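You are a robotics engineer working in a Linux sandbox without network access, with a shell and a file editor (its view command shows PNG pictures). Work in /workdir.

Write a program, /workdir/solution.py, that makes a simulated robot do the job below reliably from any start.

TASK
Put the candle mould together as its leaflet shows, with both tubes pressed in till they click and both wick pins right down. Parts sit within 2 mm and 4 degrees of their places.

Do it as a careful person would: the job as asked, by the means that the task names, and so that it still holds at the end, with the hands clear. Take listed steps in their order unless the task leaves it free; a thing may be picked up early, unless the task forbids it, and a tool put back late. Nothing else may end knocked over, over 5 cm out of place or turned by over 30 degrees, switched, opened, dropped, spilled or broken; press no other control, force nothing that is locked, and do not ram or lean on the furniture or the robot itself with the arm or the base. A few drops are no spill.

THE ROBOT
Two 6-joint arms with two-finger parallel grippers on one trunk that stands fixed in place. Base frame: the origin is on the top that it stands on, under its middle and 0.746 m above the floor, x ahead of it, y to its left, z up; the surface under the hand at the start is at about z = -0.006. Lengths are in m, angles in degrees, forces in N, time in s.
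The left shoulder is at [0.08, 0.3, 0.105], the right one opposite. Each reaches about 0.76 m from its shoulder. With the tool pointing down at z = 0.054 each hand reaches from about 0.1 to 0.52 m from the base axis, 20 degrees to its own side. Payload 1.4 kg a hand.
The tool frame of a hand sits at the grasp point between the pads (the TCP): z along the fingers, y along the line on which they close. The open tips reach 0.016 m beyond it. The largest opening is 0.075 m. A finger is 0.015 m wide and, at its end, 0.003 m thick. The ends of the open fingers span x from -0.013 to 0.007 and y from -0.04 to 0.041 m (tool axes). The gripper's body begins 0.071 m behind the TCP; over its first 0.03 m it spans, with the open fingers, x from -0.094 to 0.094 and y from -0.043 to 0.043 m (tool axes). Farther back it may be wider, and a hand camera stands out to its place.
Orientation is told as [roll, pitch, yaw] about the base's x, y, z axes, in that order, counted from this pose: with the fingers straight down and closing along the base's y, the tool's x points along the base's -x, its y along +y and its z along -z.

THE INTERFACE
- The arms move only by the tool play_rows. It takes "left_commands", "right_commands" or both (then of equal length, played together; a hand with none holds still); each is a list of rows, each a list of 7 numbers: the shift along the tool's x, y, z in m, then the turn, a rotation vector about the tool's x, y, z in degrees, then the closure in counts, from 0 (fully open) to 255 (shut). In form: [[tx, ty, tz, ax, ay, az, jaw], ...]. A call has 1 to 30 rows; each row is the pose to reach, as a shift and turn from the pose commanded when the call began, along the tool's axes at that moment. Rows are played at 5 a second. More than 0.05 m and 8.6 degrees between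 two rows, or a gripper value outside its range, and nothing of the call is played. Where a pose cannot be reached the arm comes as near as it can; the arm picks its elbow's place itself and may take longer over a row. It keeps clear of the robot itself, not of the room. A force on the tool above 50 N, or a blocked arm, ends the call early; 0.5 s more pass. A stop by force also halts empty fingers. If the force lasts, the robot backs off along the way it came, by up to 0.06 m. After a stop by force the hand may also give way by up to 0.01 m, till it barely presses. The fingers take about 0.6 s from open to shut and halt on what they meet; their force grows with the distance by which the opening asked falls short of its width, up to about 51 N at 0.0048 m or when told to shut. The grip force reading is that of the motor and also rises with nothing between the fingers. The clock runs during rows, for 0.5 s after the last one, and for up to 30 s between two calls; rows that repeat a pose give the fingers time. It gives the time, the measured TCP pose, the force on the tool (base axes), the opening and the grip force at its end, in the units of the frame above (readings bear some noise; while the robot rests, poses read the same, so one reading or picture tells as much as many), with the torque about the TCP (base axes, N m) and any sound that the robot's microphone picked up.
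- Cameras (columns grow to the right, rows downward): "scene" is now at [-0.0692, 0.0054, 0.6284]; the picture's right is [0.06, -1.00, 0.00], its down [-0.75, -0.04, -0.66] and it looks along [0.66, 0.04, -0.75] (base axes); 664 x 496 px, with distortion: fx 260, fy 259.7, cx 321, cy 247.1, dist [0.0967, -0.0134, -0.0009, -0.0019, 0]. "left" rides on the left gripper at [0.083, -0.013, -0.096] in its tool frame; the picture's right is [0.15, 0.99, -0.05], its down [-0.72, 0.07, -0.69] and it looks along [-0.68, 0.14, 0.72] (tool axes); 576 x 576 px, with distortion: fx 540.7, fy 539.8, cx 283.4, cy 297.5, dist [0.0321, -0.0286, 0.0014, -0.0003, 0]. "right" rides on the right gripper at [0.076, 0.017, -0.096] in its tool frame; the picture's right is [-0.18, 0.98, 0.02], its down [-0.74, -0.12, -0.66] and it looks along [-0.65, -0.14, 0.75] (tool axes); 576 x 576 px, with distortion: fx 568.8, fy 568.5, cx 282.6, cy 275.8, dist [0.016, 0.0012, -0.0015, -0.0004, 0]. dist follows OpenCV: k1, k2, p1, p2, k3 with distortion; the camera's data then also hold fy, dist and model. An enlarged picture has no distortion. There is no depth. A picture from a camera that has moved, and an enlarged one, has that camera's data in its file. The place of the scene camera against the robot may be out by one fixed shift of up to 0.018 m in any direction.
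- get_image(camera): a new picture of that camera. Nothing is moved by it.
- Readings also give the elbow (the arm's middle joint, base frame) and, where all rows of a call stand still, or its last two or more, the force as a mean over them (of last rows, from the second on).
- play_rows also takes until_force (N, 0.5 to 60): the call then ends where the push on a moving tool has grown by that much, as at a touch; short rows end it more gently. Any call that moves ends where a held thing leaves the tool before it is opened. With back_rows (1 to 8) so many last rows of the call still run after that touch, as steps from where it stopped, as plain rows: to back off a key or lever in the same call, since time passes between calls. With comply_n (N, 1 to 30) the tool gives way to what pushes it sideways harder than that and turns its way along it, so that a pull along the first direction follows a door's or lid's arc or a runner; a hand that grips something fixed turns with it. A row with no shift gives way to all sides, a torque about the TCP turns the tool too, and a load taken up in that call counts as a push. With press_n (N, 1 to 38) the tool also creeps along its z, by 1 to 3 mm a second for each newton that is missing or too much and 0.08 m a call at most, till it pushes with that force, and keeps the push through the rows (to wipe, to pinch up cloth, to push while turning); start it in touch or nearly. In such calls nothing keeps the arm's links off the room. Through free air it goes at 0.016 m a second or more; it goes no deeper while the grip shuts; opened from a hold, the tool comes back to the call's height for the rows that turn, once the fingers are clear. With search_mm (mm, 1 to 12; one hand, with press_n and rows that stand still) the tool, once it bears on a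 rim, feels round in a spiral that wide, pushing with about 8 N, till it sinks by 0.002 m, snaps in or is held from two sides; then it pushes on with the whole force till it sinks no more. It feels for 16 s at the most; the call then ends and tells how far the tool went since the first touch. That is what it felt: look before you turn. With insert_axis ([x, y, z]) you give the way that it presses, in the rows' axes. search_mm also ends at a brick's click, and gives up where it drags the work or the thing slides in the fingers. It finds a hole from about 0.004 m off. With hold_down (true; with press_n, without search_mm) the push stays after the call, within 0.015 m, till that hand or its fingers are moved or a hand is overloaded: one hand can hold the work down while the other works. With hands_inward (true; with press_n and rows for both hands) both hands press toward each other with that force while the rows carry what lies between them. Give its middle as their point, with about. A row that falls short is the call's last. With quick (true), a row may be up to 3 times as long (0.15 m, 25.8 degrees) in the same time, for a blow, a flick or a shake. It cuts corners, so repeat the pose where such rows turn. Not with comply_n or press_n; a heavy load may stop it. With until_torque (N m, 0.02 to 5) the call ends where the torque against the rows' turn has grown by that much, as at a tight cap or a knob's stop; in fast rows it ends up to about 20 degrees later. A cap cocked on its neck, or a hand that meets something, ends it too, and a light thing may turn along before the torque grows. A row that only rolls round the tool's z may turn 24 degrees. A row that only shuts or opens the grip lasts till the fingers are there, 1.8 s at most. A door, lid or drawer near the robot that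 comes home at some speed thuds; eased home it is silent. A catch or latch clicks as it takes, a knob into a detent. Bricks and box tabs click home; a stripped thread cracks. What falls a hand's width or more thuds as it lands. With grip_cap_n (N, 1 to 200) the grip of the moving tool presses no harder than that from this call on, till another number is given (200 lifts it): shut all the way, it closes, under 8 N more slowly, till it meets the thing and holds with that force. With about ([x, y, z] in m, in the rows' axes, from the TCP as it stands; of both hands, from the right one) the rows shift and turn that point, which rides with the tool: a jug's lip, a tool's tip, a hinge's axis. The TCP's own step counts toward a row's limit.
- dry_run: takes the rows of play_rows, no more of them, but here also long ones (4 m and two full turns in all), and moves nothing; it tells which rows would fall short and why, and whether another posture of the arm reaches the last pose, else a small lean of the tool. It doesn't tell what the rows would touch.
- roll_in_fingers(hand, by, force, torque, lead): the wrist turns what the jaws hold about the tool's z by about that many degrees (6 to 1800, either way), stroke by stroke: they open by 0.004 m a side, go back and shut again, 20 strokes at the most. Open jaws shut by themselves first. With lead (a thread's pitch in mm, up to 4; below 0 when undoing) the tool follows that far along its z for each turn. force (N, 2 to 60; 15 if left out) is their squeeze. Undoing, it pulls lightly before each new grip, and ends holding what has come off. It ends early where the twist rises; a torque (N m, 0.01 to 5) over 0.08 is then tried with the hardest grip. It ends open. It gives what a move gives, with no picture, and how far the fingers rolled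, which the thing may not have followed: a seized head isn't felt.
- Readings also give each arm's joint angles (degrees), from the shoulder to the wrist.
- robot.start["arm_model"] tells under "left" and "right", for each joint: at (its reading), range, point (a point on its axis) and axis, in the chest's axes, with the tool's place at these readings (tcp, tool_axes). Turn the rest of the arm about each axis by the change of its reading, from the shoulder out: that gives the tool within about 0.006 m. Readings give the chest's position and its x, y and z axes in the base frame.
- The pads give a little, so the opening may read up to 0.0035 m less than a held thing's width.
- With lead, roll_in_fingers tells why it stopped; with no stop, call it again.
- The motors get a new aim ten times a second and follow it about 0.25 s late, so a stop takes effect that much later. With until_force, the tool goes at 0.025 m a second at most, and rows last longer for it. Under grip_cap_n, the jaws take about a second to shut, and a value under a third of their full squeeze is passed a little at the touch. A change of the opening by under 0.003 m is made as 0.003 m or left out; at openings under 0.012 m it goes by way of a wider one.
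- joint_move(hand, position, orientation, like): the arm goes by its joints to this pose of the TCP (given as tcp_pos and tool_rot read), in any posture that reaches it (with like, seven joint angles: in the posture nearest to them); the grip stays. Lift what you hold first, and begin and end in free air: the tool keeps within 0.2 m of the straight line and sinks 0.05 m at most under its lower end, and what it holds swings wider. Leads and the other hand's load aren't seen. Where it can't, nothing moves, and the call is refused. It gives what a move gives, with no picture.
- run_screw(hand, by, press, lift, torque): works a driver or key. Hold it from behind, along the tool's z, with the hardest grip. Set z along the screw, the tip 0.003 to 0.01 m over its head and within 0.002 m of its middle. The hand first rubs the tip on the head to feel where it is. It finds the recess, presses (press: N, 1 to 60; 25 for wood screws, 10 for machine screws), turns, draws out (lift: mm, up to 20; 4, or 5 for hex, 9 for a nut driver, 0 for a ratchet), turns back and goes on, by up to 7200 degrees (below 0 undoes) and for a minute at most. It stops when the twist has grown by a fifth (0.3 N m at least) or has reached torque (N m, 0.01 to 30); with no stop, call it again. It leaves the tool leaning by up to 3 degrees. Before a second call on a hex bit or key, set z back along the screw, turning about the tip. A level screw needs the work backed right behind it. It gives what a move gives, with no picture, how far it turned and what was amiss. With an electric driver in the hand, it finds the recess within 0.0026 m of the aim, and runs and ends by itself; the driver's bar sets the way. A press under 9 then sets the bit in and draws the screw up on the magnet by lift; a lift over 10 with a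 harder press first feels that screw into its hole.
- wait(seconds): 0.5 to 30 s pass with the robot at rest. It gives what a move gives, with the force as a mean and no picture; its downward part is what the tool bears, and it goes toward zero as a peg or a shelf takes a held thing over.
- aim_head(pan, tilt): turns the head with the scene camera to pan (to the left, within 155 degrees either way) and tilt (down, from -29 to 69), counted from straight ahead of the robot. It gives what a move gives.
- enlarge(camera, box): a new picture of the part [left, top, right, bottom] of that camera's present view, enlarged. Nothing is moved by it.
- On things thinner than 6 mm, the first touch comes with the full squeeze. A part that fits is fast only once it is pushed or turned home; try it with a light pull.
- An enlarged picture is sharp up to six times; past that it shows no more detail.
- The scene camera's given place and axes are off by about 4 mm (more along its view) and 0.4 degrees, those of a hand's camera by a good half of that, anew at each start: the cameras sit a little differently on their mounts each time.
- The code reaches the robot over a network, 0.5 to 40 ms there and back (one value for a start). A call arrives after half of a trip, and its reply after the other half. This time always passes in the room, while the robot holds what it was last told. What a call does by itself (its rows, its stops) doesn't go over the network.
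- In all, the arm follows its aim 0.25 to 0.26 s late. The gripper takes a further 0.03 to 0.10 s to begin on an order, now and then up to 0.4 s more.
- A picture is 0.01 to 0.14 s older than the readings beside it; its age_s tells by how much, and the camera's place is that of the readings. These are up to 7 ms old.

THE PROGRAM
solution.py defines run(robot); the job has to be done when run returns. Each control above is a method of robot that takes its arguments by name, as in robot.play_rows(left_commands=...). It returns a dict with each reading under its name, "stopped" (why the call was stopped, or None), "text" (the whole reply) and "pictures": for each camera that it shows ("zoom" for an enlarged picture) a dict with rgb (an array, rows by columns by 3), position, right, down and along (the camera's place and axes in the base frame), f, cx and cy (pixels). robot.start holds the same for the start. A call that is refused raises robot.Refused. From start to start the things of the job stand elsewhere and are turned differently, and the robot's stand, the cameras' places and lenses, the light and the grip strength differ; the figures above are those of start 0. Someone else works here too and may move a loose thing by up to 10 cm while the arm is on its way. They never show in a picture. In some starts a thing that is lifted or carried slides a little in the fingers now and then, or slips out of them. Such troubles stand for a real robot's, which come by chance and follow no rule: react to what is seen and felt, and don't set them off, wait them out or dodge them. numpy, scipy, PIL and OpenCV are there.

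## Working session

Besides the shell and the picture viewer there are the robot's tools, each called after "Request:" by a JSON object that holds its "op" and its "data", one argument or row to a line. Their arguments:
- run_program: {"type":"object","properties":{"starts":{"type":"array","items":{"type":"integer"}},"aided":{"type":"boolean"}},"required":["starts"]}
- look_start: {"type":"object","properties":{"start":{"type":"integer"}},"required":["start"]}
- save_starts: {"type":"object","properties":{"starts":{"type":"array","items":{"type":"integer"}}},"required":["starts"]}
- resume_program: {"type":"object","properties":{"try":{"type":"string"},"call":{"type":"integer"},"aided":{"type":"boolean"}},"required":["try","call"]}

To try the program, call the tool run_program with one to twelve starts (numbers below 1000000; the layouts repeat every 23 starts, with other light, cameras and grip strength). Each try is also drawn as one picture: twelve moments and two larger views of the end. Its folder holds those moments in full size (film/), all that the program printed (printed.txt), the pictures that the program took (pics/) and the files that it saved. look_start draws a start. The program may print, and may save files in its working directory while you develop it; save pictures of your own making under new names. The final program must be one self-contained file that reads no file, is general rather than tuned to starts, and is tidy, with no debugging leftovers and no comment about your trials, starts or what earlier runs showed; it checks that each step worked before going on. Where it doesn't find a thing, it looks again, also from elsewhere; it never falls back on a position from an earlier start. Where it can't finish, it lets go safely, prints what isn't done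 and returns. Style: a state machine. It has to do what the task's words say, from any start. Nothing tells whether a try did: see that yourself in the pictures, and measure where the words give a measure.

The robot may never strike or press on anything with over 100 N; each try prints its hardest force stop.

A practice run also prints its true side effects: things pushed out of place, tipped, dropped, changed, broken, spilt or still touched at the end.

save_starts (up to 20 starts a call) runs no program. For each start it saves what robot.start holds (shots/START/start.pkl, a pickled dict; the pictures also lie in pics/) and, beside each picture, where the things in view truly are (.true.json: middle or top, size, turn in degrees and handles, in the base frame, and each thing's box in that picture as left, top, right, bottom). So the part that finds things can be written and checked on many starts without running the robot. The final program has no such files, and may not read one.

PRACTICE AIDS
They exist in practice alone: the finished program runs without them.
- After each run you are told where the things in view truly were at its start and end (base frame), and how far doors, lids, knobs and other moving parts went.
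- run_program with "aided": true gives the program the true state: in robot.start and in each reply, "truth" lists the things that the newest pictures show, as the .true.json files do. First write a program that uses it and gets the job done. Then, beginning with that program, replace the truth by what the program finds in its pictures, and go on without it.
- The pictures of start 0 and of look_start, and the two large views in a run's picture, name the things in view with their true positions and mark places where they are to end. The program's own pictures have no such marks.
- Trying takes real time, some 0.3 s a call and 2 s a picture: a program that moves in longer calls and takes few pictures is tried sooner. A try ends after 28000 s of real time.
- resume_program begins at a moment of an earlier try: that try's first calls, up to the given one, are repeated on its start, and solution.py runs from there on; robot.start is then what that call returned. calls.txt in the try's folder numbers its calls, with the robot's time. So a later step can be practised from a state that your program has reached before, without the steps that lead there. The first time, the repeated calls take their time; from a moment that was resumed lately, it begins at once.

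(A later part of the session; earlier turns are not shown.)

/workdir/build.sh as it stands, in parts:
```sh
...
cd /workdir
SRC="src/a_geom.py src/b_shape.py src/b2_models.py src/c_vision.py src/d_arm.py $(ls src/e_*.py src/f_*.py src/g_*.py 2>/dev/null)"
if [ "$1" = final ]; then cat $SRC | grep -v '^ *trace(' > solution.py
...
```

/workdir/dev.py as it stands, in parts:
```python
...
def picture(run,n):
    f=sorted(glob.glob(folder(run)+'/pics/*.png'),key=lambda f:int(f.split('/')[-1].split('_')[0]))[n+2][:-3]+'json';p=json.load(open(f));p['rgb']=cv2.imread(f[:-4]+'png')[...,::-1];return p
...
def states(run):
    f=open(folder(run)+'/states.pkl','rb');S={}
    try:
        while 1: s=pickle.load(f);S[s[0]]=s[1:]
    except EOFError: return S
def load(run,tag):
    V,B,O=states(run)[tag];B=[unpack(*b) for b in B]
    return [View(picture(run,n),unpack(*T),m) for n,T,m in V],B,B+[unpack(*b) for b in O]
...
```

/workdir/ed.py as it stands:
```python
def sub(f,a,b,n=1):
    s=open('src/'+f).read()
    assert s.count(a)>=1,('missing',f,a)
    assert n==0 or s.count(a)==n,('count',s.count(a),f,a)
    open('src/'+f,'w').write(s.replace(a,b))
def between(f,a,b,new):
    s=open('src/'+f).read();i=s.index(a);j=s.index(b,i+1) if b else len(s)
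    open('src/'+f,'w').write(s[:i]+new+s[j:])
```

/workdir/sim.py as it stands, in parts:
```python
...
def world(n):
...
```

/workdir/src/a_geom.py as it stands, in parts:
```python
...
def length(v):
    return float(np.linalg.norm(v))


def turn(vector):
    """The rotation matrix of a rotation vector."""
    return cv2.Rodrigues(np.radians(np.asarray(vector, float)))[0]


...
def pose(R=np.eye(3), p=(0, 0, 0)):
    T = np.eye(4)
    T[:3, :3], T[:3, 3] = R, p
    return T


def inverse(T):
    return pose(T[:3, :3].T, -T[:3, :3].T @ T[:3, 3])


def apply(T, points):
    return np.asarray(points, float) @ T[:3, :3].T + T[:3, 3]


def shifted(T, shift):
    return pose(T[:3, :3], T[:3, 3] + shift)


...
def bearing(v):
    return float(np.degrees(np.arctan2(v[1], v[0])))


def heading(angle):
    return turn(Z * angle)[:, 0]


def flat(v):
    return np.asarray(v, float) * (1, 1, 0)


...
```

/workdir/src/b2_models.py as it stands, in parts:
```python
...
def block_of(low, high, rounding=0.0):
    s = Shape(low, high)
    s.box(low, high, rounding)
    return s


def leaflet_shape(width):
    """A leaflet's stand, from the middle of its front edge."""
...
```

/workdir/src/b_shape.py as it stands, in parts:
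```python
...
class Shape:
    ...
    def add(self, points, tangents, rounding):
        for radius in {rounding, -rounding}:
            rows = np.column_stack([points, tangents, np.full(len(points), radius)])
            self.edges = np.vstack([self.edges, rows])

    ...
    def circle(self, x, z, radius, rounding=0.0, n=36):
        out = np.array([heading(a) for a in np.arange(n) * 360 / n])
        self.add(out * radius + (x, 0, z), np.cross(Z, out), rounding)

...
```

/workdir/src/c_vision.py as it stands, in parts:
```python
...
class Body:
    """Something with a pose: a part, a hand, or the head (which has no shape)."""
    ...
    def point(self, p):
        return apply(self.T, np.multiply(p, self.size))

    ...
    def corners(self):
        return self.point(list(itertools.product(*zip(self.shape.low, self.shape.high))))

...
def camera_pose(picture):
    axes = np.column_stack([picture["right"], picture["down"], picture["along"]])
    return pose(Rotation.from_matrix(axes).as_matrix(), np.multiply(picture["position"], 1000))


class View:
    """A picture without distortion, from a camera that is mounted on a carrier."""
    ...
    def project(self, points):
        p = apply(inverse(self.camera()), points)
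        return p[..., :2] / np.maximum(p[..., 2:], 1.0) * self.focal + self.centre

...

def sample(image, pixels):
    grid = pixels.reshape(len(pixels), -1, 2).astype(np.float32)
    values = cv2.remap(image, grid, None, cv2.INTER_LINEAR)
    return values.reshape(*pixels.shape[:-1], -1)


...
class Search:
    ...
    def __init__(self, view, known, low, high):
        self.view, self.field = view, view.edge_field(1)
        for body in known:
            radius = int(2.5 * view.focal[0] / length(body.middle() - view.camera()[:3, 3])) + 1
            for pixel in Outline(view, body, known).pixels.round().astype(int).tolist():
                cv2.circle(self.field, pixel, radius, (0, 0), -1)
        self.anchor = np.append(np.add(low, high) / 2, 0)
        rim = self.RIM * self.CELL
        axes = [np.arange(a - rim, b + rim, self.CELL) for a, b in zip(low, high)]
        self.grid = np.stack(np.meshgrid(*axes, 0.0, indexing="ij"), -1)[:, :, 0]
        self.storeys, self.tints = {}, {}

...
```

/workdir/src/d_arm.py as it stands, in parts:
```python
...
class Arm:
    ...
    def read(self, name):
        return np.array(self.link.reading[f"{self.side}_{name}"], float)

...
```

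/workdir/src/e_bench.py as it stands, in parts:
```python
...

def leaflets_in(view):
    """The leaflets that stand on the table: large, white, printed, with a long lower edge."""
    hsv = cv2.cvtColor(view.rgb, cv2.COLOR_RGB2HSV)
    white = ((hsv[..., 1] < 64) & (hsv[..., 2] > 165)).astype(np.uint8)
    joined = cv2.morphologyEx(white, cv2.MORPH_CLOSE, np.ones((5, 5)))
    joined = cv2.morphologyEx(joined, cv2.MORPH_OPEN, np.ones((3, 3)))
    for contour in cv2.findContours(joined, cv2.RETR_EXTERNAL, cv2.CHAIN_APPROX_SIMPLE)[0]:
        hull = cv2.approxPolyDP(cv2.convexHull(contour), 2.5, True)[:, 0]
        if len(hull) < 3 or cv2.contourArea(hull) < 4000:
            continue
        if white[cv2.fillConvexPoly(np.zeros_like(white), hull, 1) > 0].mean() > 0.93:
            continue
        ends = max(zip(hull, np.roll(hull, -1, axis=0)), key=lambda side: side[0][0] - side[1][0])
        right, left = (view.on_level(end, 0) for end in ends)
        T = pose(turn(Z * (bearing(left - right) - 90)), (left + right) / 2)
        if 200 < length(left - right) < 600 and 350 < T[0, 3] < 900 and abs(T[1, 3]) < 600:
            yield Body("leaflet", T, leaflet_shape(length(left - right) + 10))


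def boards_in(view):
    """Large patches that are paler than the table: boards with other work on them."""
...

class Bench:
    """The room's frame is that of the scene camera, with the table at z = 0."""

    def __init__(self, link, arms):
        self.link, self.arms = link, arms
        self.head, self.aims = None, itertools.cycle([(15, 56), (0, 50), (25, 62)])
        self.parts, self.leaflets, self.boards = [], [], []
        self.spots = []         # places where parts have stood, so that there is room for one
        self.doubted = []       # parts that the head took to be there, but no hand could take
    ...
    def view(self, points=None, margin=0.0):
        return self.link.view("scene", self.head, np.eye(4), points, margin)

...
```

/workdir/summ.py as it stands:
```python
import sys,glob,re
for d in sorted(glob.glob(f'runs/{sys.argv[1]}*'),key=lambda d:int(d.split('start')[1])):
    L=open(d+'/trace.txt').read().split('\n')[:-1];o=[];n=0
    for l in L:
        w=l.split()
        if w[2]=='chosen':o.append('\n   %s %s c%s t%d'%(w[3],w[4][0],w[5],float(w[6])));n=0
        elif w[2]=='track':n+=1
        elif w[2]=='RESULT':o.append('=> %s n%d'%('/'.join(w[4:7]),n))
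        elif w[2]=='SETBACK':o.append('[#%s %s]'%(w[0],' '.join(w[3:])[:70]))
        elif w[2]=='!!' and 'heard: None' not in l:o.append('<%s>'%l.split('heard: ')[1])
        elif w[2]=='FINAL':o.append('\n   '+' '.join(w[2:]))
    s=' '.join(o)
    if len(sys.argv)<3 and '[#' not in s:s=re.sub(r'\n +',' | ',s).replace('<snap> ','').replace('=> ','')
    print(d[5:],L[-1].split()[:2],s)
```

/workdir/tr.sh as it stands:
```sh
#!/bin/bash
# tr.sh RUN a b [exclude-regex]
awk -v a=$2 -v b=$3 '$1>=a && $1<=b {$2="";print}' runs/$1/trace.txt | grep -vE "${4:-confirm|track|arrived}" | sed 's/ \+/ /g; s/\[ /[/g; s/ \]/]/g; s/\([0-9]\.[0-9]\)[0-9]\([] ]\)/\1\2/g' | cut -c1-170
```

```bash
cd /workdir && python3 summ.py 023 2>&1 | grep -A8 -E "start(207|213|214|226|229)" | cut -c1-230; grep -nE "confirm bridge|chosen|SETBACK|calibrated|== seek" runs/023_start226/trace.txt | cut -c1-170 | head -30
```

```text
023_start207 ['573', '1352'] 
   tube l c2.08 t8 [#65 the left arm was stopped: stopped in row 5 (left hand): the held thing] 
   tube l c2.13 t0 <snap> => 0.17/-0.01/0.14 n4 
   tube_ l c25.25 t90 [#150 the left arm was stopped: stopped in row 13 (left hand): the held thin] 
   tube_ l c24.91 t90 
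   tube_ l c3.80 t48 
   tube l c2.21 t8 <snap> => 0.24/-0.12/0.11 n5 
   pan l c3.97 t0 => 0.48/-0.06/0.21 n5 
   bridge l c4.90 t8 => 0.52/0.27/0.28 n5 
--
023_start213 ['479', '1189'] 
   tube l c1.72 t0 <snap> => 0.33/0.15/0.02 n5 
   tube l c2.64 t0 => 0.29/1.52/0.15 n4 [#149 the tube hasn't clicked] 
   tube! l c1.24 t0 <snap> => 0.38/0.23/0.13 n1 
   pan l c3.86 t0 => 0.71/0.10/0.31 n6 
   bridge l c5.33 t0 => 0.42/0.51/1.21 n6 
   pin l c4.45 t26 => 0.46/-0.55/0.28 n13 
   pin l c4.43 t26 => 0.35/-0.58/0.19 n9 
   FINAL [tube 0.35 0.15 0.13] [tube 0.39 0.23 0.10] [pan 0.45 0.33 0.18] [bridge 0.11 0.71 0.07] [pin 0.37 -0.55 0.46] [pin 0.35 -0.58 0.19]
023_start214 ['321', '513'] 
   tube l c1.74 t0 [#55 the left hand doesn't see the tube] 
   tube l c1.82 t0 [#89 the tube isn't where it was] <snap> => 0.02/0.39/0.07 n4 
   tube l c3.94 t0 [#143 the left hand doesn't see the tube] 
   tube l c5.19 t0 [#161 the left hand doesn't see the tube] 
   tube l c8.43 t0 [#179 the left hand doesn't see the tube] 
   tube l c13.76 t0 [#197 the left hand doesn't see the tube] 
   tube l c21.21 t0 [#215 the left hand doesn't see the tube] 
   tube l c31.10 t0 [#234 the left hand doesn't see the tube] 
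--
023_start226 ['431', '1022'] 
   tube l c1.72 t0 <snap> => 0.17/0.11/0.08 n4 
   tube l c2.22 t0 <snap> => 0.18/-0.05/0.06 n5 
   pan l c3.49 t0 => 0.60/-0.20/0.25 n6 [#321 no bridge can be taken] [#341 no bridge can be taken] [#359 no bridge can be taken] [#394 no bridge can be taken] [#427 no bridge can be taken] 
   FINAL [tube 0.17 0.11 0.08] [tube 0.18 -0.05 0.02] [pan 0.60 -0.20 0.25]
023_start228 ['435', '1130']  | tube l c1.83 t0 0.10/0.35/0.13 n5  | tube l c1.93 t0 0.28/0.18/0.16 n4  | pan l c3.73 t8 0.62/0.03/0.19 n4  | bridge l c5.33 t0 0.61/0.62/0.34 n7  | pin l c4.21 t26 0.17/-0.49/0.66 n10  | pin l c4.1
023_start229 ['471', '1131'] 
   tube l c1.82 t0 <snap> => 0.19/0.09/0.18 n4 
   tube l c2.19 t8 <snap> => 0.14/-0.24/0.28 n5 
   pan l c3.85 t8 => 0.57/-0.24/0.21 n4 
   bridge l c4.55 t8 => 0.86/0.36/1.06 n5 
   pin l c4.35 t26 => 0.31/-0.57/0.35 n11 
   pin l c4.58 t32 [#360 the left hand doesn't get to the pin] 
   pin l c4.60 t32 => 0.41/-0.87/0.16 n12 
   FINAL [tube 0.20 0.09 0.13] [tube 0.11 -0.24 0.22] [pan 0.45 0.13 0.18] [bridge 0.50 0.61 0.25] [pin 0.25 -0.65 0.42] [pin 0.41 -0.87 0.16]
7:  13   22 confirm bridge 0.51 [528.16 183.63  -0.  ] 0.00 [0.51 0.51] [0.51] [342] <006>
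8:  14   23 confirm bridge 0.51 [519.45 125.22  -0.  ] 0.00 [0.51 0.51] [0.51] [301] <007>
9:  15   24 confirm bridge 0.39 [511.45 181.88  -0.  ] 0.00 [0.39 0.4 ] [0.39] [282] <008>
10:  16   24 confirm bridge 0.45 [492.85 -51.09  -0.  ] 0.00 [0.45 0.45] [0.45] [324] <009>
11:  17   25 confirm bridge 0.28 [241.42 -79.01  -0.  ] 0.00 [0.28 0.28] [0.28] [335] <010>
12:  18   26 confirm bridge 0.28 [241.56 -79.     0.  ] 0.00 [0.28 0.28] [0.28] [335] <011>
13:  19   27 confirm bridge 0.44 [531.47 206.8   -0.  ] 0.00 [0.44 0.44] [0.44] [347] <012>
14:  20   28 confirm bridge 0.44 [532.86 214.99  -0.  ] 0.00 [0.44 0.45] [0.44] [347] <013>
15:  21   28 confirm bridge 0.50 [496.1  -30.33  -0.  ] 0.00 [0.5 0.5] [0.5] [296] <014>
16:  22   29 confirm bridge 0.48 [516.47 106.02  -0.  ] 0.00 [0.48 0.48] [0.48] [283] <015>
17:  23   32 confirm bridge 0.13 [237.29 -94.32   9.08] 89.68 [0.26 0.26 0.13] [0.26] [377] <016>
18:  24   33 confirm bridge 0.49 [544.64 184.46   8.91] 93.33 [0.49 0.5  0.56] [0.49] [347] <017>
19:  25   34 confirm bridge 0.51 [537.17 123.71   7.28] 92.89 [0.51 0.52 0.53] [0.51] [321] <018>
20:  26   35 confirm bridge 0.09 [472.66 281.27   6.06] 91.12 [0.27 0.12 0.09] [0.27] [221] <019>
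21:  27   36 confirm bridge 0.17 [545.84 122.56   9.39] 88.48 [0.48 0.48 0.17] [0.48] [344] <020>
75:  57  141 calibrated 1.01 [[[-0.48  0.21  0.19  1.3  -3.17 -2.17] [13.04  3.46  0.08]] [[-1.    0.86  0.14  3.58 -1.9   0.91] [19.12 -5.52  0.68]]] rms [0.66 0.42 0.88
84:  66  153 confirm bridge 0.47 [484.21 -51.71  -0.  ] 0.00 [0.47 0.47] [0.47] [324] <039>
85:  67  154 confirm bridge 0.50 [518.06 178.63  -0.  ] 0.00 [0.53 0.5 ] [0.53] [321] <040>
86:  68  155 confirm bridge 0.44 [523.62 215.8   -0.  ] 0.00 [0.44 0.44] [0.44] [347] <041>
87:  69  157 confirm bridge 0.46 [521.51 200.9   -0.  ] 0.00 [0.46 0.46] [0.46] [347] <042>
88:  70  158 confirm bridge 0.44 [522.48 207.74  -0.  ] 0.00 [0.44 0.44] [0.44] [347] <043>
89:  71  159 confirm bridge 0.46 [516.43 167.15  -0.  ] 0.00 [0.46 0.46] [0.46] [327] <044>
90:  72  160 confirm bridge 0.16 [190.7  407.62  -0.  ] 0.00 [0.16 0.16] [0.16] [337] <045>
91:  73  161 confirm bridge 0.21 [514.88 205.07   0.  ] 0.00 [0.21 0.21] [0.21] [340] <046>
92:  74  162 confirm bridge 0.49 [508.6  113.52  -0.  ] 0.00 [0.49 0.5 ] [0.49] [288] <047>
93:  75  163 confirm bridge 0.20 [189.17 416.31  -0.  ] 0.00 [0.2 0.2] [0.2] [337] <048>
94:  76  167 confirm bridge 0.23 [162.04 394.55   7.27] 84.97 [0.27 0.26 0.23] [0.27] [414] <049>
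95:  77  169 confirm bridge 0.16 [174.87 418.37   7.43] 84.44 [0.23 0.23 0.16] [0.23] [414] <050>
96:  78  170 confirm bridge 0.10 [176.32 398.01   8.42] 89.13 [0.18 0.18 0.1 ] [0.18] [412] <051>
97:  79  171 confirm bridge 0.17 [509.53 -63.96   9.32] 94.12 [0.5  0.5  0.17] [0.5] [338] <052>
```

```bash
cd /workdir && head -6 runs/023_start226/trace.txt | cut -c1-120; ls runs/023_start226/pics | head -14 | tr '\n' ' '; cat > t_board.py <<'EOF'
exec(open('dev.py').read().split("if __name__")[0])
def trace(*a,**k): pass
def first(name):
    p=picture(name,1); head=Body('head',shifted(camera_pose(p),Z*5)); return View(p,head,np.eye(4))
if __name__=='__main__':
    ims=[]
    for name in sys.argv[1:]:
        v=first(name); B=list(boards_in(v)); L=list(leaflets_in(v))
        print(name,[(b.T[:2,3],b.shape.high[:2]*2) for b in B],[(l.T[:2,3],l.shape.high[1]*2) for l in L])
        im=v.rgb[...,::-1].copy()
        for b in B+L:
            for p in v.project(b.point(b.shape.edges[:,:3])).astype(int).tolist(): cv2.circle(im,p,1,(0,0,255),-1)
        ims.append(im)
    cv2.imwrite('v/a.jpg',np.vstack([np.hstack((ims+[ims[0]*0])[i:i+2]) for i in range(0,len(ims),2)]))
EOF
python3 t_board.py 023_start226 023_start214
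```

```text
   0    0 == prepare
   7   14 confirm foot 0.85 [296.56  58.58   0.  ] 0.00 [0.86 0.85] [0.86] [402] <001>
   9   16 confirm tube 0.78 [287.08 235.37   0.  ] 0.01 [0.78 0.78] [0.78] [220] <002>
  10   17 confirm tube 0.70 [369.44 217.84   0.  ] 0.01 [0.71 0.7 ] [0.71] [220] <003>
  11   19 confirm block 0.84 [453.44  71.65  -0.  ] 0.00 [0.84 0.84] [0.84] [213] <004>
  12   21 confirm pan 0.85 [455.22 273.32   0.  ] 0.00 [0.85 0.86] [0.85] [507] <005>
000_left.json 000_left.png 000_right.json 000_right.png 000_scene.json 000_scene.png 005_scene.json 005_scene.png 006_zoom.json 006_zoom.png 007_zoom.json 007_zoom.png 008_zoom.json 008_zoom.png 023_start226 [(array([ 376.21, -264.29]), array([223.17, 430.54]))] [(array([533.92,  83.7 ]), 455.3056756479674)]
023_start214 [(array([ 325.57, -231.13]), array([170.4 , 250.41]))] [(array([ 495.49, -455.59]), 425.04636132715433), (array([532.62,  17.41]), 436.27598714517154)]
```

View /workdir/v/a.jpg

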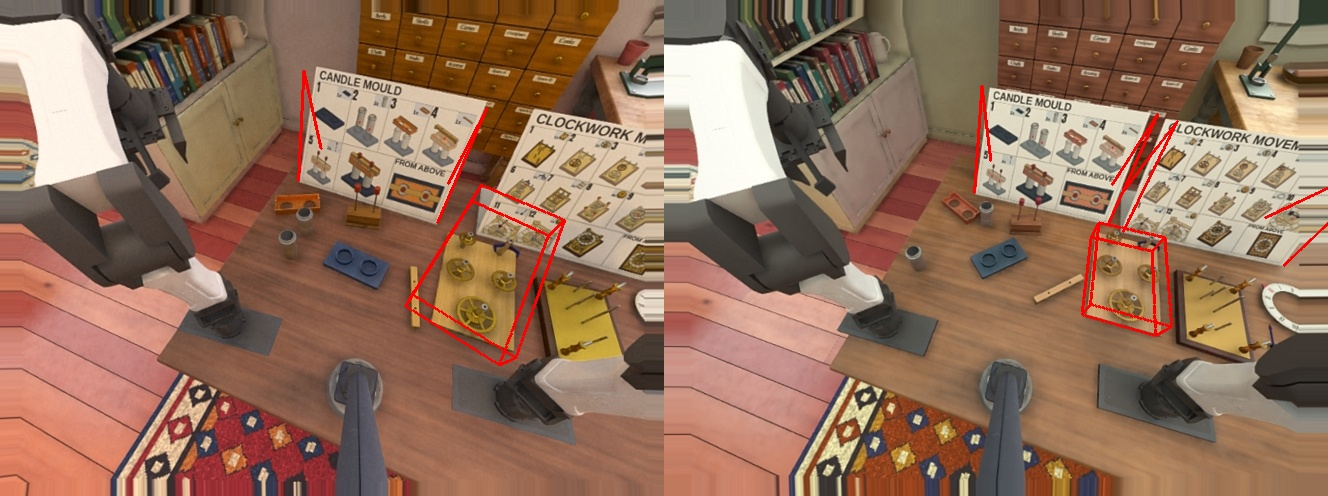

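```bash
cd /workdir && cat > t_board2.py <<'EOF'
exec(open('t_board.py').read().split("if __name__")[0].replace('.split("if __name__")[0])','')) if 0 else None
exec(open('dev.py').read().split("if __name__")[0])
def trace(*a,**k): pass
def firsts():
    seen={}
    for run in sorted(glob.glob('runs/0*')):
        f=sorted(glob.glob(run+'/pics/0*_scene.json'))
        if len(f)>1 and int(run[5:8])>=12:
            p=json.load(open(f[1]));p['rgb']=cv2.imread(f[1][:-4]+'png')[...,::-1]
            seen[run.split('start')[-1]]=View(p,Body('head',shifted(camera_pose(p),Z*5)),np.eye(4))
    return seen
if __name__=='__main__':
  for n,v in firsts().items():
    B=list(boards_in(v)); L=list(leaflets_in(v))
    hsv=cv2.cvtColor(v.rgb,cv2.COLOR_RGB2HSV)
    def paper(box):
        r=v.rgb[box].reshape(-1,3).astype(float); s=r.min(1); m=r[s>np.percentile(s,75)].mean(0); return m.round().astype(int),int(255*np.ptp(m)/m.max())
    print(n,len(L),[(b.shape.high[:2]*2).round().astype(int) for b in B],*paper(np.s_[110:190,340:440]),*paper(np.s_[160:240,540:620]),np.median(v.rgb[300:340,300:380].reshape(-1,3),0).astype(int))
EOF
python3 t_board2.py | sed 's/array//g; s/  */ /g'
```

```text
0 2 [([282, 183])] [236 221 214] 23 [240 224 216] 24 [133 96 81]
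1 2 [([273, 180])] [197 193 189] 11 [195 190 185] 12 [105 84 66]
2 2 [([180, 269])] [230 223 196] 37 [228 222 194] 38 [143 110 69]
3 2 [([160, 244])] [221 215 182] 44 [224 218 183] 46 [145 105 87]
10 2 [([179, 280])] [254 225 220] 34 [252 220 214] 38 [162 98 86]
11 1 [([162, 251])] [231 226 192] 43 [231 226 189] 46 [135 103 67]
17 2 [([168, 247])] [213 205 173] 48 [229 221 188] 45 [170 107 82]
4 2 [([162, 243])] [211 208 206] 6 [211 207 204] 8 [141 109 89]
5 2 [([164, 253])] [229 231 204] 29 [231 232 203] 31 [143 109 88]
6 2 [([161, 240])] [225 202 196] 32 [223 197 191] 35 [137 104 71]
7 2 [([172, 259])] [204 183 183] 26 [197 175 174] 30 [142 91 74]
8 2 [([166, 251])] [255 255 245] 9 [253 247 235] 18 [165 128 63]
9 2 [([271, 174])] [224 206 212] 19 [222 204 209] 20 [140 95 75]
13 2 [([173, 267])] [222 209 195] 30 [224 210 196] 32 [121 79 74]
21 2 [([258, 167])] [255 252 248] 6 [255 249 245] 9 [129 99 68]
100 2 [([168, 259])] [227 227 219] 9 [223 222 213] 11 [122 91 67]
101 2 [([270, 176])] [233 212 199] 37 [231 208 195] 39 [134 102 59]
102 2 [([178, 257])] [199 206 203] 8 [194 200 195] 7 [139 117 87]
103 2 [([159, 240])] [191 193 177] 21 [192 194 178] 21 [131 99 81]
104 2 [([178, 252])] [204 202 203] 1 [203 201 200] 4 [132 100 66]
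105 2 [([174, 268])] [208 199 184] 30 [214 202 186] 33 [128 79 76]
106 1 [([175, 262])] [224 207 193] 35 [205 189 178] 33 [161 104 68]
107 2 [([176, 272])] [211 204 180] 36 [213 205 179] 39 [120 85 79]
109 2 [([167, 243])] [199 193 188] 14 [198 193 187] 14 [138 111 82]
110 2 [([249, 168])] [241 214 198] 45 [246 218 201] 46 [174 113 60]
112 2 [([175, 266])] [214 204 193] 24 [233 222 211] 23 [148 98 83]
97 2 [([162, 253])] [219 203 183] 41 [221 204 183] 44 [131 86 80]
14 2 [([175, 267])] [250 239 225] 25 [242 230 215] 28 [155 109 93]
207 2 [([272, 179])] [202 188 169] 41 [195 181 162] 43 [128 89 59]
208 0 [([291, 183])] [251 237 236] 15 [247 232 231] 16 [134 83 88]
209 2 [([190, 277])] [207 194 188] 23 [205 191 184] 26 [113 81 82]
210 2 [([240, 156])] [236 227 220] 17 [245 234 226] 19 [145 113 85]
211 2 [([163, 252])] [227 220 221] 7 [234 228 228] 7 [136 96 84]
212 2 [([160, 240])] [217 211 199] 20 [213 206 195] 21 [145 104 79]
213 2 [([162, 245])] [250 231 216] 34 [247 225 209] 38 [133 95 80]
214 2 [([170, 250])] [226 219 198] 31 [219 212 191] 32 [159 118 85]
223 2 [([162, 245])] [251 234 218] 33 [255 241 223] 32 [142 98 79]
226 1 [([223, 431])] [212 191 167] 54 [216 194 168] 57 [138 92 72]
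228 2 [([250, 167])] [246 222 197] 50 [248 224 200] 49 [174 115 96]
229 2 [([168, 256])] [220 204 197] 27 [212 195 187] 30 [160 105 86]
```

```bash
cd /workdir && ./tr.sh 023_start214 135 165 "arrived|register|expect|nudge|confirm (foot|pan|pin|bridge|block)" | cut -c1-150; T=$(awk '$1>=140 && /sight/' runs/023_start214/trace.txt | grep -o '<[0-9]*>' | tr -d '<>' | head -2 | sed 's/^0*//; s/$/f/' | tr '\n' ' '); python3 dev.py 023_start214 $T
```

```text
138 confirm tube 0.7 [142.8 304.9 -0.] 0.0 [0.7 0.7] [0.7] [220] <066>
138 == choose
138 chosen tube left 3.9 0.0 [-34.0 0 14.0] [0.8 0.5 72.2]
138 == approach
139 travel left 1 -0.0 [129.0 5.6] [-7.4 -34.9 131.6 80.5 92.4 15.4]
140 == grasp
141 sight 0.6 0 [4.7 0.5] <067>
143 sight 0.4 0 [0.3 0.2] <068>
143 SETBACK the left hand doesn't see the tube
143 == recover
147 == survey
147 travel left 1 -0.0 [1.8 129.5] [-38.9 -15.6 85.3 77.5 92.4 -3.0]
156 confirm tube 0.7 [142.8 304.9 -0.] 0.0 [0.7 0.7] [0.7] [217] <075>
156 == choose
156 chosen tube left 5.1 0.0 [-34.0 0 14.0] [0.8 0.5 72.2]
156 == approach
157 travel left 1 -0.0 [128.8 6.2] [-7.1 -34.9 131.6 80.5 92.4 14.8]
158 == grasp
159 sight 0.5 0 [4.4 0.4] <076>
161 sight 0.4 0 [0.2 0.3] <077>
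161 SETBACK the left hand doesn't see the tube
161 == recover
165 == survey
165 travel left 1 -0.0 [1.4 129.5] [-38.9 -15.6 85.3 77.5 92.4 -3.0]
```

View /workdir/v/a.jpg

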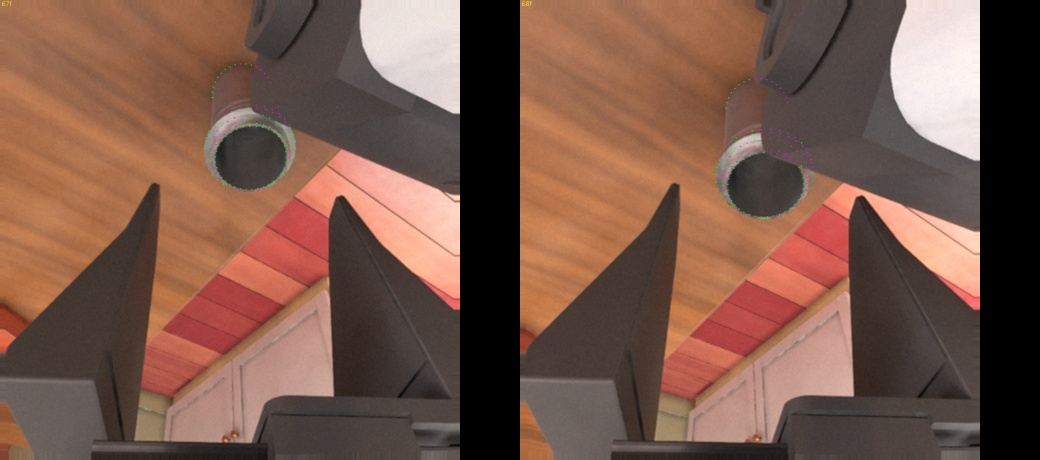

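```bash
cd /workdir && ls runs/023_start214/film; python3 - <<'EOF'
exec(open('dev.py').read().split("if __name__")[0])
S=states('023_start214')
F=sorted(glob.glob('runs/023_start214/film/*'))
a=[cv2.resize(cv2.imread(F[i]),(700,525)) for i in (6,8)]
# overview zoom with pedestal model
P=sorted(glob.glob('runs/023_start214/pics/*zoom.json'))
for f in P[::-1]:
    p=json.load(open(f))
    if p['f']<800 and p['position'][2]>0.55: break
p['rgb']=cv2.imread(f[:-4]+'png')[...,::-1]
V,B,O=load('023_start214',66)
v=View(p,V[0].carrier,np.eye(4)); im=v.rgb[...,::-1].copy()
for z in (0,50,100,150):
  for an in range(0,360,10):
    cv2.circle(im,v.project(np.array([80,302,z])+55*heading(an)).astype(int).tolist(),1,(0,255,0),-1)
b=[cv2.resize(im,(700,525)),cv2.resize(V[0].rgb[...,::-1],(700,525))]
cv2.imwrite('v/a.jpg',np.vstack([np.hstack(a),np.hstack(b)]))
EOF
```

```text
00_0s.png
01_15s.png
02_44s.png
03_69s.png
04_103s.png
05_124s.png
06_156s.png
07_185s.png
08_231s.png
09_275s.png
10_342s.png
11_396s.png
```

View /workdir/v/a.jpg

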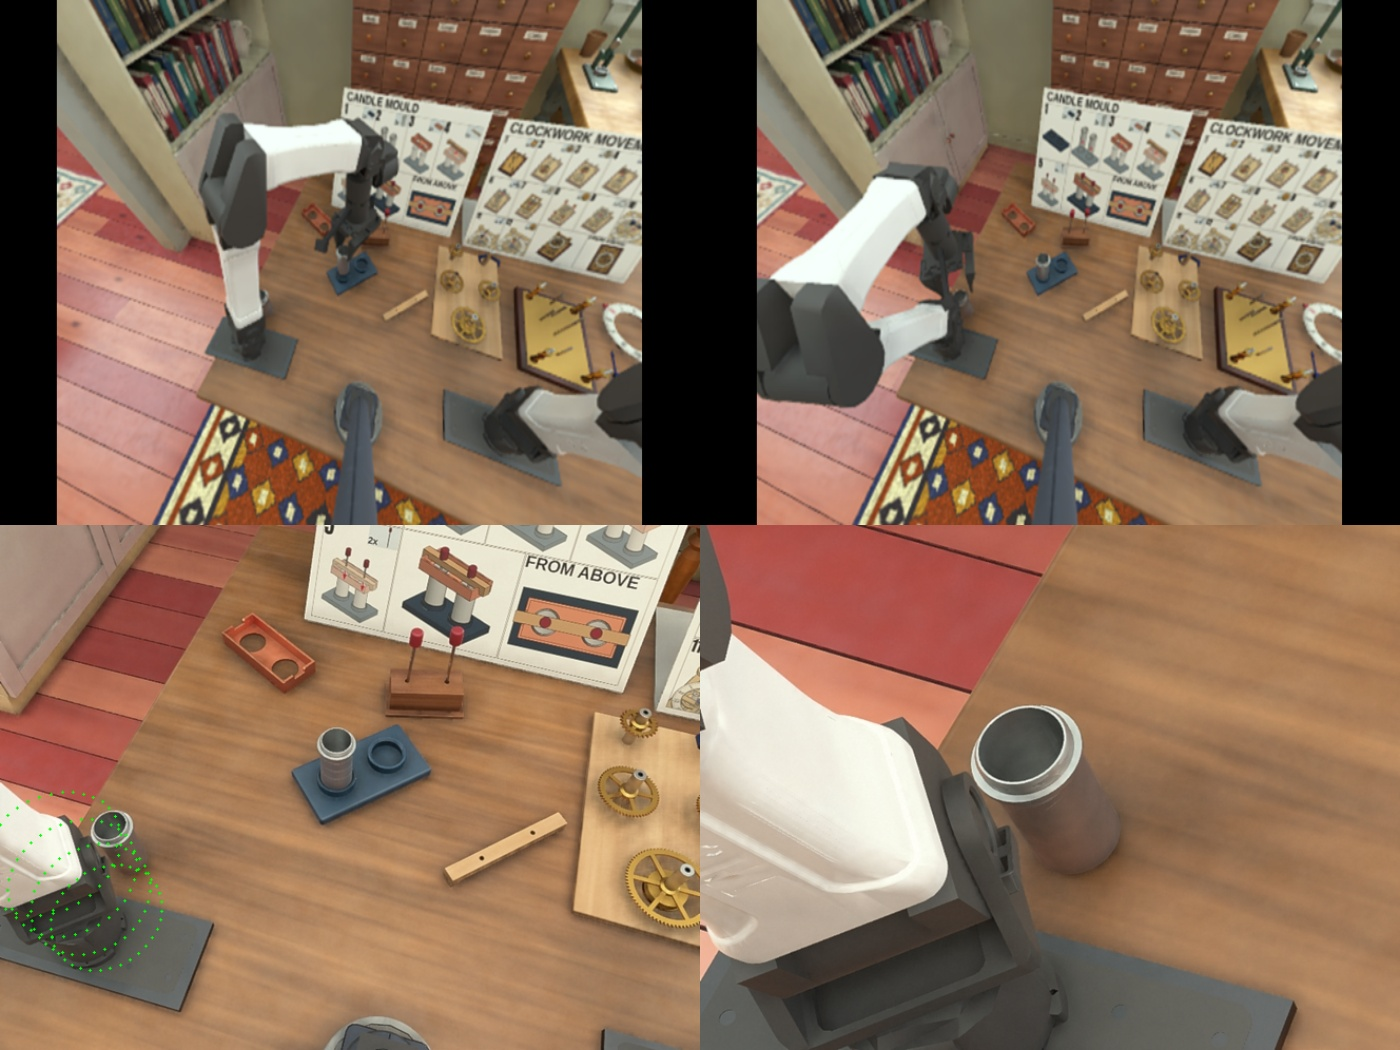

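```bash
cd /workdir && python3 - <<'EOF'
exec(open('t_board2.py').read().split("if __name__=='__main__'")[0])
F=firsts();ims=[]
for n in('208','11','106'):
    v=F[n];hsv=cv2.cvtColor(v.rgb,cv2.COLOR_RGB2HSV)
    white = ((hsv[..., 1] < 64) & (hsv[..., 2] > 165)).astype(np.uint8)
    joined = cv2.morphologyEx(white, cv2.MORPH_CLOSE, np.ones((5, 5)))
    joined = cv2.morphologyEx(joined, cv2.MORPH_OPEN, np.ones((3, 3)))
    ims.append(np.vstack([v.rgb[:340,200:,::-1],np.dstack([joined[:340,200:]*255]*3)]))
cv2.imwrite('v/a.jpg',np.hstack(ims))
s=pickle.load(open('shots/0/start.pkl','rb'));print(np.array(s['arm_model']['left']['point'])*1000, s['arm_model']['left']['range'])
EOF
cat t_leaf.py | head -30
```

```text
[[ 60.  300.  -40.9]
 [ 80.  299.8   0. ]
 [ 80.  299.8   0. ]
 [193.4 298.9 238.4]
 [445.  297.  256.5]
 [482.7 296.7 181.6]
 [442.4 296.8 147.2]] [[-148.0, 173.0], [-88.0, 118.0], [0.0, 0.0], [2.0, 175.0], [-88.0, 88.0], [2.0, 178.0], [-118.0, 118.0]]
import json
exec(open('solution.py').read())
def rep(S,p,tr):
    v=View(p,Body('h',shifted(camera_pose(p),Z*5)),np.eye(4));o=[]
    for b in leaflets_in(v):
        best=None
        for t in tr:
            if'leaflet'in t['name']:
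                f=flat(np.multiply(t['centre'],1000))-heading(t['yaw']+90)*t['size'][1]*500
                if length(f-b.T[:3,3])<200:best='%s d=%s yaw%.0f w%.0f'%(t['name'][:3],(apply(inverse(b.T),f)[:2]).round(),t['yaw']+90-bearing(b.T[:3,0]),b.shape.high[1]*2-t['size'][0]*1000)
        o.append(best or 'FALSE %s'%b.T[:3,3])
    print(S,o)
for S in(16,19,21,22):
    tr,raw,HT,pic=pickle.load(open(f'runs/008_start{S}/over.pkl','rb'));rep(S,raw,tr)
for S in range(0,40,2):
    st=pickle.load(open(f'shots/{S}/start.pkl','rb'));tr=json.load(open(f'shots/{S}/pics/000_scene.true.json'))
    if isinstance(tr,dict):tr=[v for v in tr.values() if isinstance(v,list)][0]
    rep(S,st['pictures']['scene'],tr)
```

View /workdir/v/a.jpg

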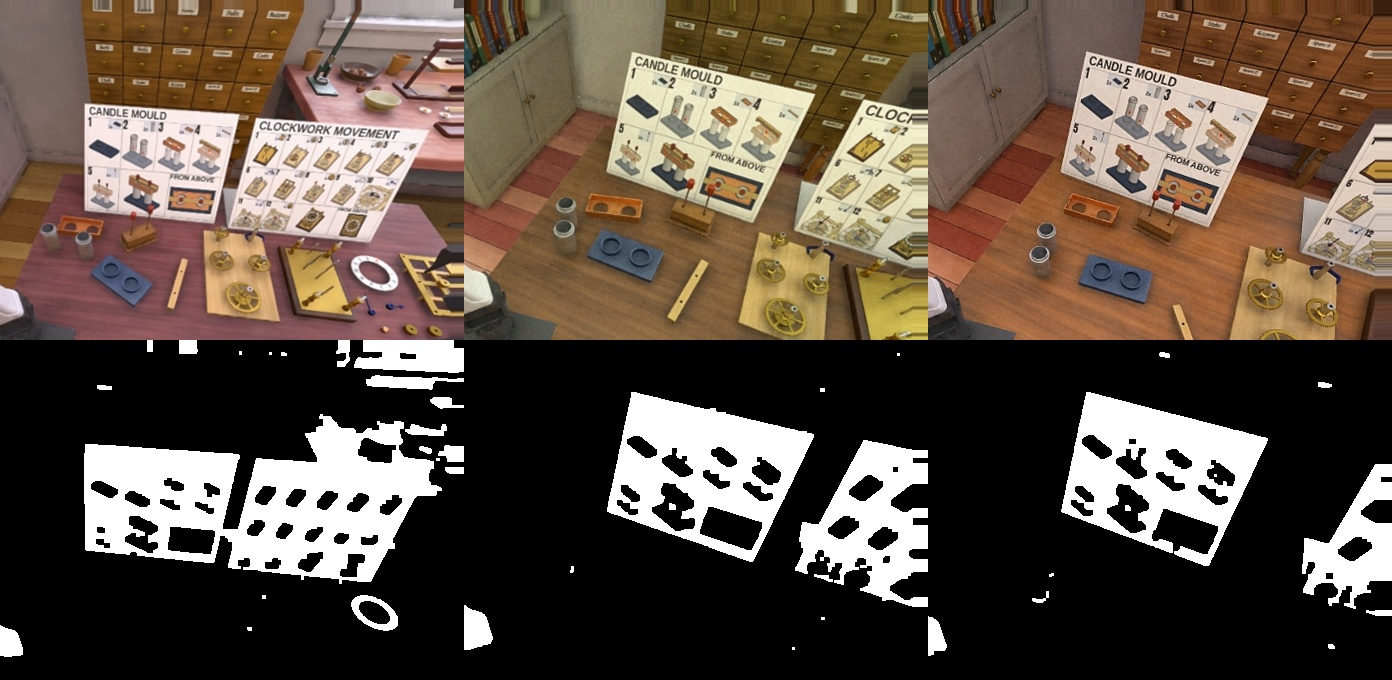

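```bash
cd /workdir && python3 - <<'EOF'
from ed import *
between('e_bench.py','def leaflets_in(view):','class Bench:','''def level_grid(low, high, cell):
    """Points on one level, in rows of equal x."""
    axes = [np.arange(a, b, cell) for a, b in zip(low, high)]
    return np.stack(np.meshgrid(*axes, low[2], indexing="ij"), -1)[:, :, 0]


def against_paper(view, grid):
    """The picture's tones at these points, less the tone of the paper behind the work."""
    behind = sample(view.tone, view.project(level_grid((600, -300, 0), (1000, 400), 8)))
    palest = behind.min(2) >= np.percentile(behind.min(2), 80)
    return sample(view.tone, view.project(grid)) - np.median(behind[palest], axis=0)


def leaflets_in(view):
    """The leaflets that stand on the table: large and white, with a straight lower edge."""
    grid = level_grid((380, -700, 0), (1000, 600), 3)
    tone = against_paper(view, grid)
    white = ((tone.min(2) > -0.22) & (np.ptp(tone, axis=2) < 0.1)).astype(np.uint8)
    _, labels, stats, _ = cv2.connectedComponentsWithStats(
        cv2.morphologyEx(white, cv2.MORPH_CLOSE, np.ones((5, 5))))
    paper = (labels > 0) & (stats[labels, cv2.CC_STAT_AREA] > 1500)
    front = grid[paper.argmax(0), np.arange(paper.shape[1])][paper[:120].any(0)]
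    while len(front):
        runs = []
        for yaw in np.arange(-30, 30, 0.5):
            depths = front @ heading(yaw)
            lined_up = np.abs(depths[:, None] - depths) < 4
            line = front[lined_up[lined_up.sum(1).argmax()]]
            runs += [(yaw, run) for run in
                     np.split(line, np.flatnonzero(np.diff(line[:, 1]) > 90) + 1)]
        yaw, edge = max(runs, key=lambda run: len(run[1]))
        if len(edge) < 35:
            return
        yield Body("leaflet", pose(turn(Z * yaw), (edge[0] + edge[-1]) / 2),
                   leaflet_shape(length(edge[-1] - edge[0]) + 10))
        front = front[(front[:, 1] < edge[0, 1]) | (front[:, 1] > edge[-1, 1])]


def boards_in(view):
    """Large patches of wood that is paler than the table: boards with other work on them."""
    low, cell = np.array([110, -420, 20]), 4
    tone = against_paper(view, level_grid(low, (550, 100), cell))
    pale = (tone[..., 1] > np.percentile(tone[..., 1], 30) + 0.13) & (np.ptp(tone, axis=2) > 0.14)
    patches = cv2.morphologyEx(cv2.medianBlur(pale.astype(np.uint8), 15), cv2.MORPH_CLOSE,
                               np.ones((9, 9))).T.copy()
    for contour in cv2.findContours(patches, cv2.RETR_EXTERNAL, cv2.CHAIN_APPROX_SIMPLE)[0]:
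        middle, sides, angle = cv2.minAreaRect(contour)
        half = np.append(sides, 0) * cell / 2
        if half[:2].min() > 50:
            T = pose(turn(Z * angle), flat(low) + cell * np.append(middle, 0))
            yield Body("board", T, block_of(-half, half + Z * 65))


''')
sub('c_vision.py','''        axes = [np.arange(a - rim, b + rim, self.CELL) for a, b in zip(low, high)]
        self.grid = np.stack(np.meshgrid(*axes, 0.0, indexing="ij"), -1)[:, :, 0]
''','''        self.grid = level_grid((*np.subtract(low, rim), 0), np.add(high, rim), self.CELL)
''')
s=open('src/e_bench.py').read();i=s.index('def level_grid');j=s.index('def against_paper')
g=s[i:j];open('src/e_bench.py','w').write(s[:i]+s[j:])
sub('c_vision.py','def sample(image, pixels):',g+'def sample(image, pixels):')
EOF
cat > t_board3.py <<'EOF'
exec(open('t_board2.py').read().split("if __name__=='__main__'")[0])
exec(open('sim.py').read().split('class Fake')[0].split('\n',2)[2])
F=firsts();ims=[];t=time.time()
for n,v in F.items():
    parts,leaf,clutter,z0=world(int(n)%23); leaf+=[c for c in clutter if c.kind=='leaflet']; o=[]
    L=list(leaflets_in(v));B=list(boards_in(v))
    for b in L:
        r=min(leaf,key=lambda l:length(l.T[:3,3]-b.T[:3,3]),default=None)
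        o.append('(%d %d) y%d w%d'%(*apply(inverse(r.T),b.T[:3,3])[:2],bearing(b.T[:3,0])-bearing(r.T[:3,0]),2*(b.shape.high[1]-r.shape.high[1])) if r and length(r.T[:3,3]-b.T[:3,3])<250 else '?(%d %d) w%d'%(*b.T[:2,3],2*b.shape.high[1]))
    print(n,o,[(b.shape.high[:2]*2).round().astype(int).tolist() for b in B])
    im=v.rgb[...,::-1].copy()
    for b in L: cv2.line(im,*v.project(b.point([(0,b.shape.low[1],0),(0,b.shape.high[1],0)])).astype(int).tolist(),(0,0,255),3)
    for b in B: cv2.polylines(im,[v.project(b.corners()[[0,2,6,4]]+Z*20).astype(np.int32)],True,(255,0,0),2)
    ims.append(cv2.resize(im[120:400,240:],(212,140),interpolation=cv2.INTER_AREA))
print(time.time()-t)
ims+=[ims[0]*0]*(-len(ims)%7)
cv2.imwrite('v/a.jpg',np.vstack([np.hstack(ims[i:i+7]) for i in range(0,len(ims),7)]))
EOF
python3 t_board3.py | tr -d "'[]"
```

```text
0 (20 2) y-1 w4, ?(599 -473) w279 279, 183
1 ?(543 102) w442, (14 -14) y0 w18 273, 180
2 ?(500 51) w440, (7 -98) y0 w-179 180, 265
3 ?(557 84) w415, (22 21) y0 w-52 160, 244
10 ?(497 51) w447, (6 -85) y-2 w-212 179, 273
11 ?(533 11) w432, (25 -38) y5 w-302 162, 251
17 (0 -16) y0 w8, (8 0) y0 w8 168, 247
4 ?(534 72) w415, (16 -50) y-4 w-233 162, 243
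5 ?(534 -209) w821 164, 252
6 (20 10) y0 w12, (28 49) y1 w-117 161, 240
7 ?(545 9) w445, (11 38) y1 w-103 172, 258
8 ?(516 38) w414, (25 -78) y-4 w-223 166, 251
9 (23 4) y1 w-19, (23 10) y0 w-37 271, 174
13 (19 5) y-1 w4, (16 -4) y-1 w-6 173, 267
21 (11 -1) y-1 w0, ?(552 -484) w251 258, 167
100 ?(509 41) w420, (21 -37) y3 w-296 168, 260
101 (16 4) y1 w-1, (20 -10) y1 w10 267, 176
102 ?(491 6) w551, (5 -32) y-1 w-313 178, 257
103 ?(531 9) w428, (12 20) y0 w-58 159, 240
104 (9 -9) y0 w0, (10 90) y0 w-213 178, 253
105 (14 5) y0 w10, (15 52) y0 w-121 175, 263
106 ?(504 45) w406 176, 262
107 (17 -3) y0 w-1, (17 -13) y0 w8 176, 272
109 (14 8) y0 w5, (11 -6) y0 w8 167, 243
110 (4 3) y0 w5, ?(552 -433) w448 249, 168
112 (-3 -13) y-1 w5, ?(539 95) w461 175, 266
97 ?(527 -218) w851 162, 249
14 ?(509 47) w404, (18 -28) y3 w-283 175, 267
207 (12 -3) y-1 w0, ?(594 -470) w255 272, 179
208 ?(536 108) w441, (3 -80) y0 w-145 290, 183
209 ?(476 -190) w930 190, 277
210 ?(542 72) w409, (11 0) y0 w-28 240, 156
211 ?(531 63) w411, (15 -86) y-4 w-177 163, 252
212 ?(515 -236) w881 160, 240
213 (6 4) y0 w6, (12 80) y2 w-180 162, 245
214 ?(530 -8) w487, (0 -50) y0 w-89 170, 250
223 (22 -13) y1 w-11, ?(530 63) w411 162, 245
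226 ?(534 84) w456, (17 -2) y0 w-11 175, 268
228 (9 -4) y0 w6, ?(552 -481) w281 250, 167
229 (2 16) y1 w-56, (0 35) y2 w-65 168, 256
1.9665651321411133
```

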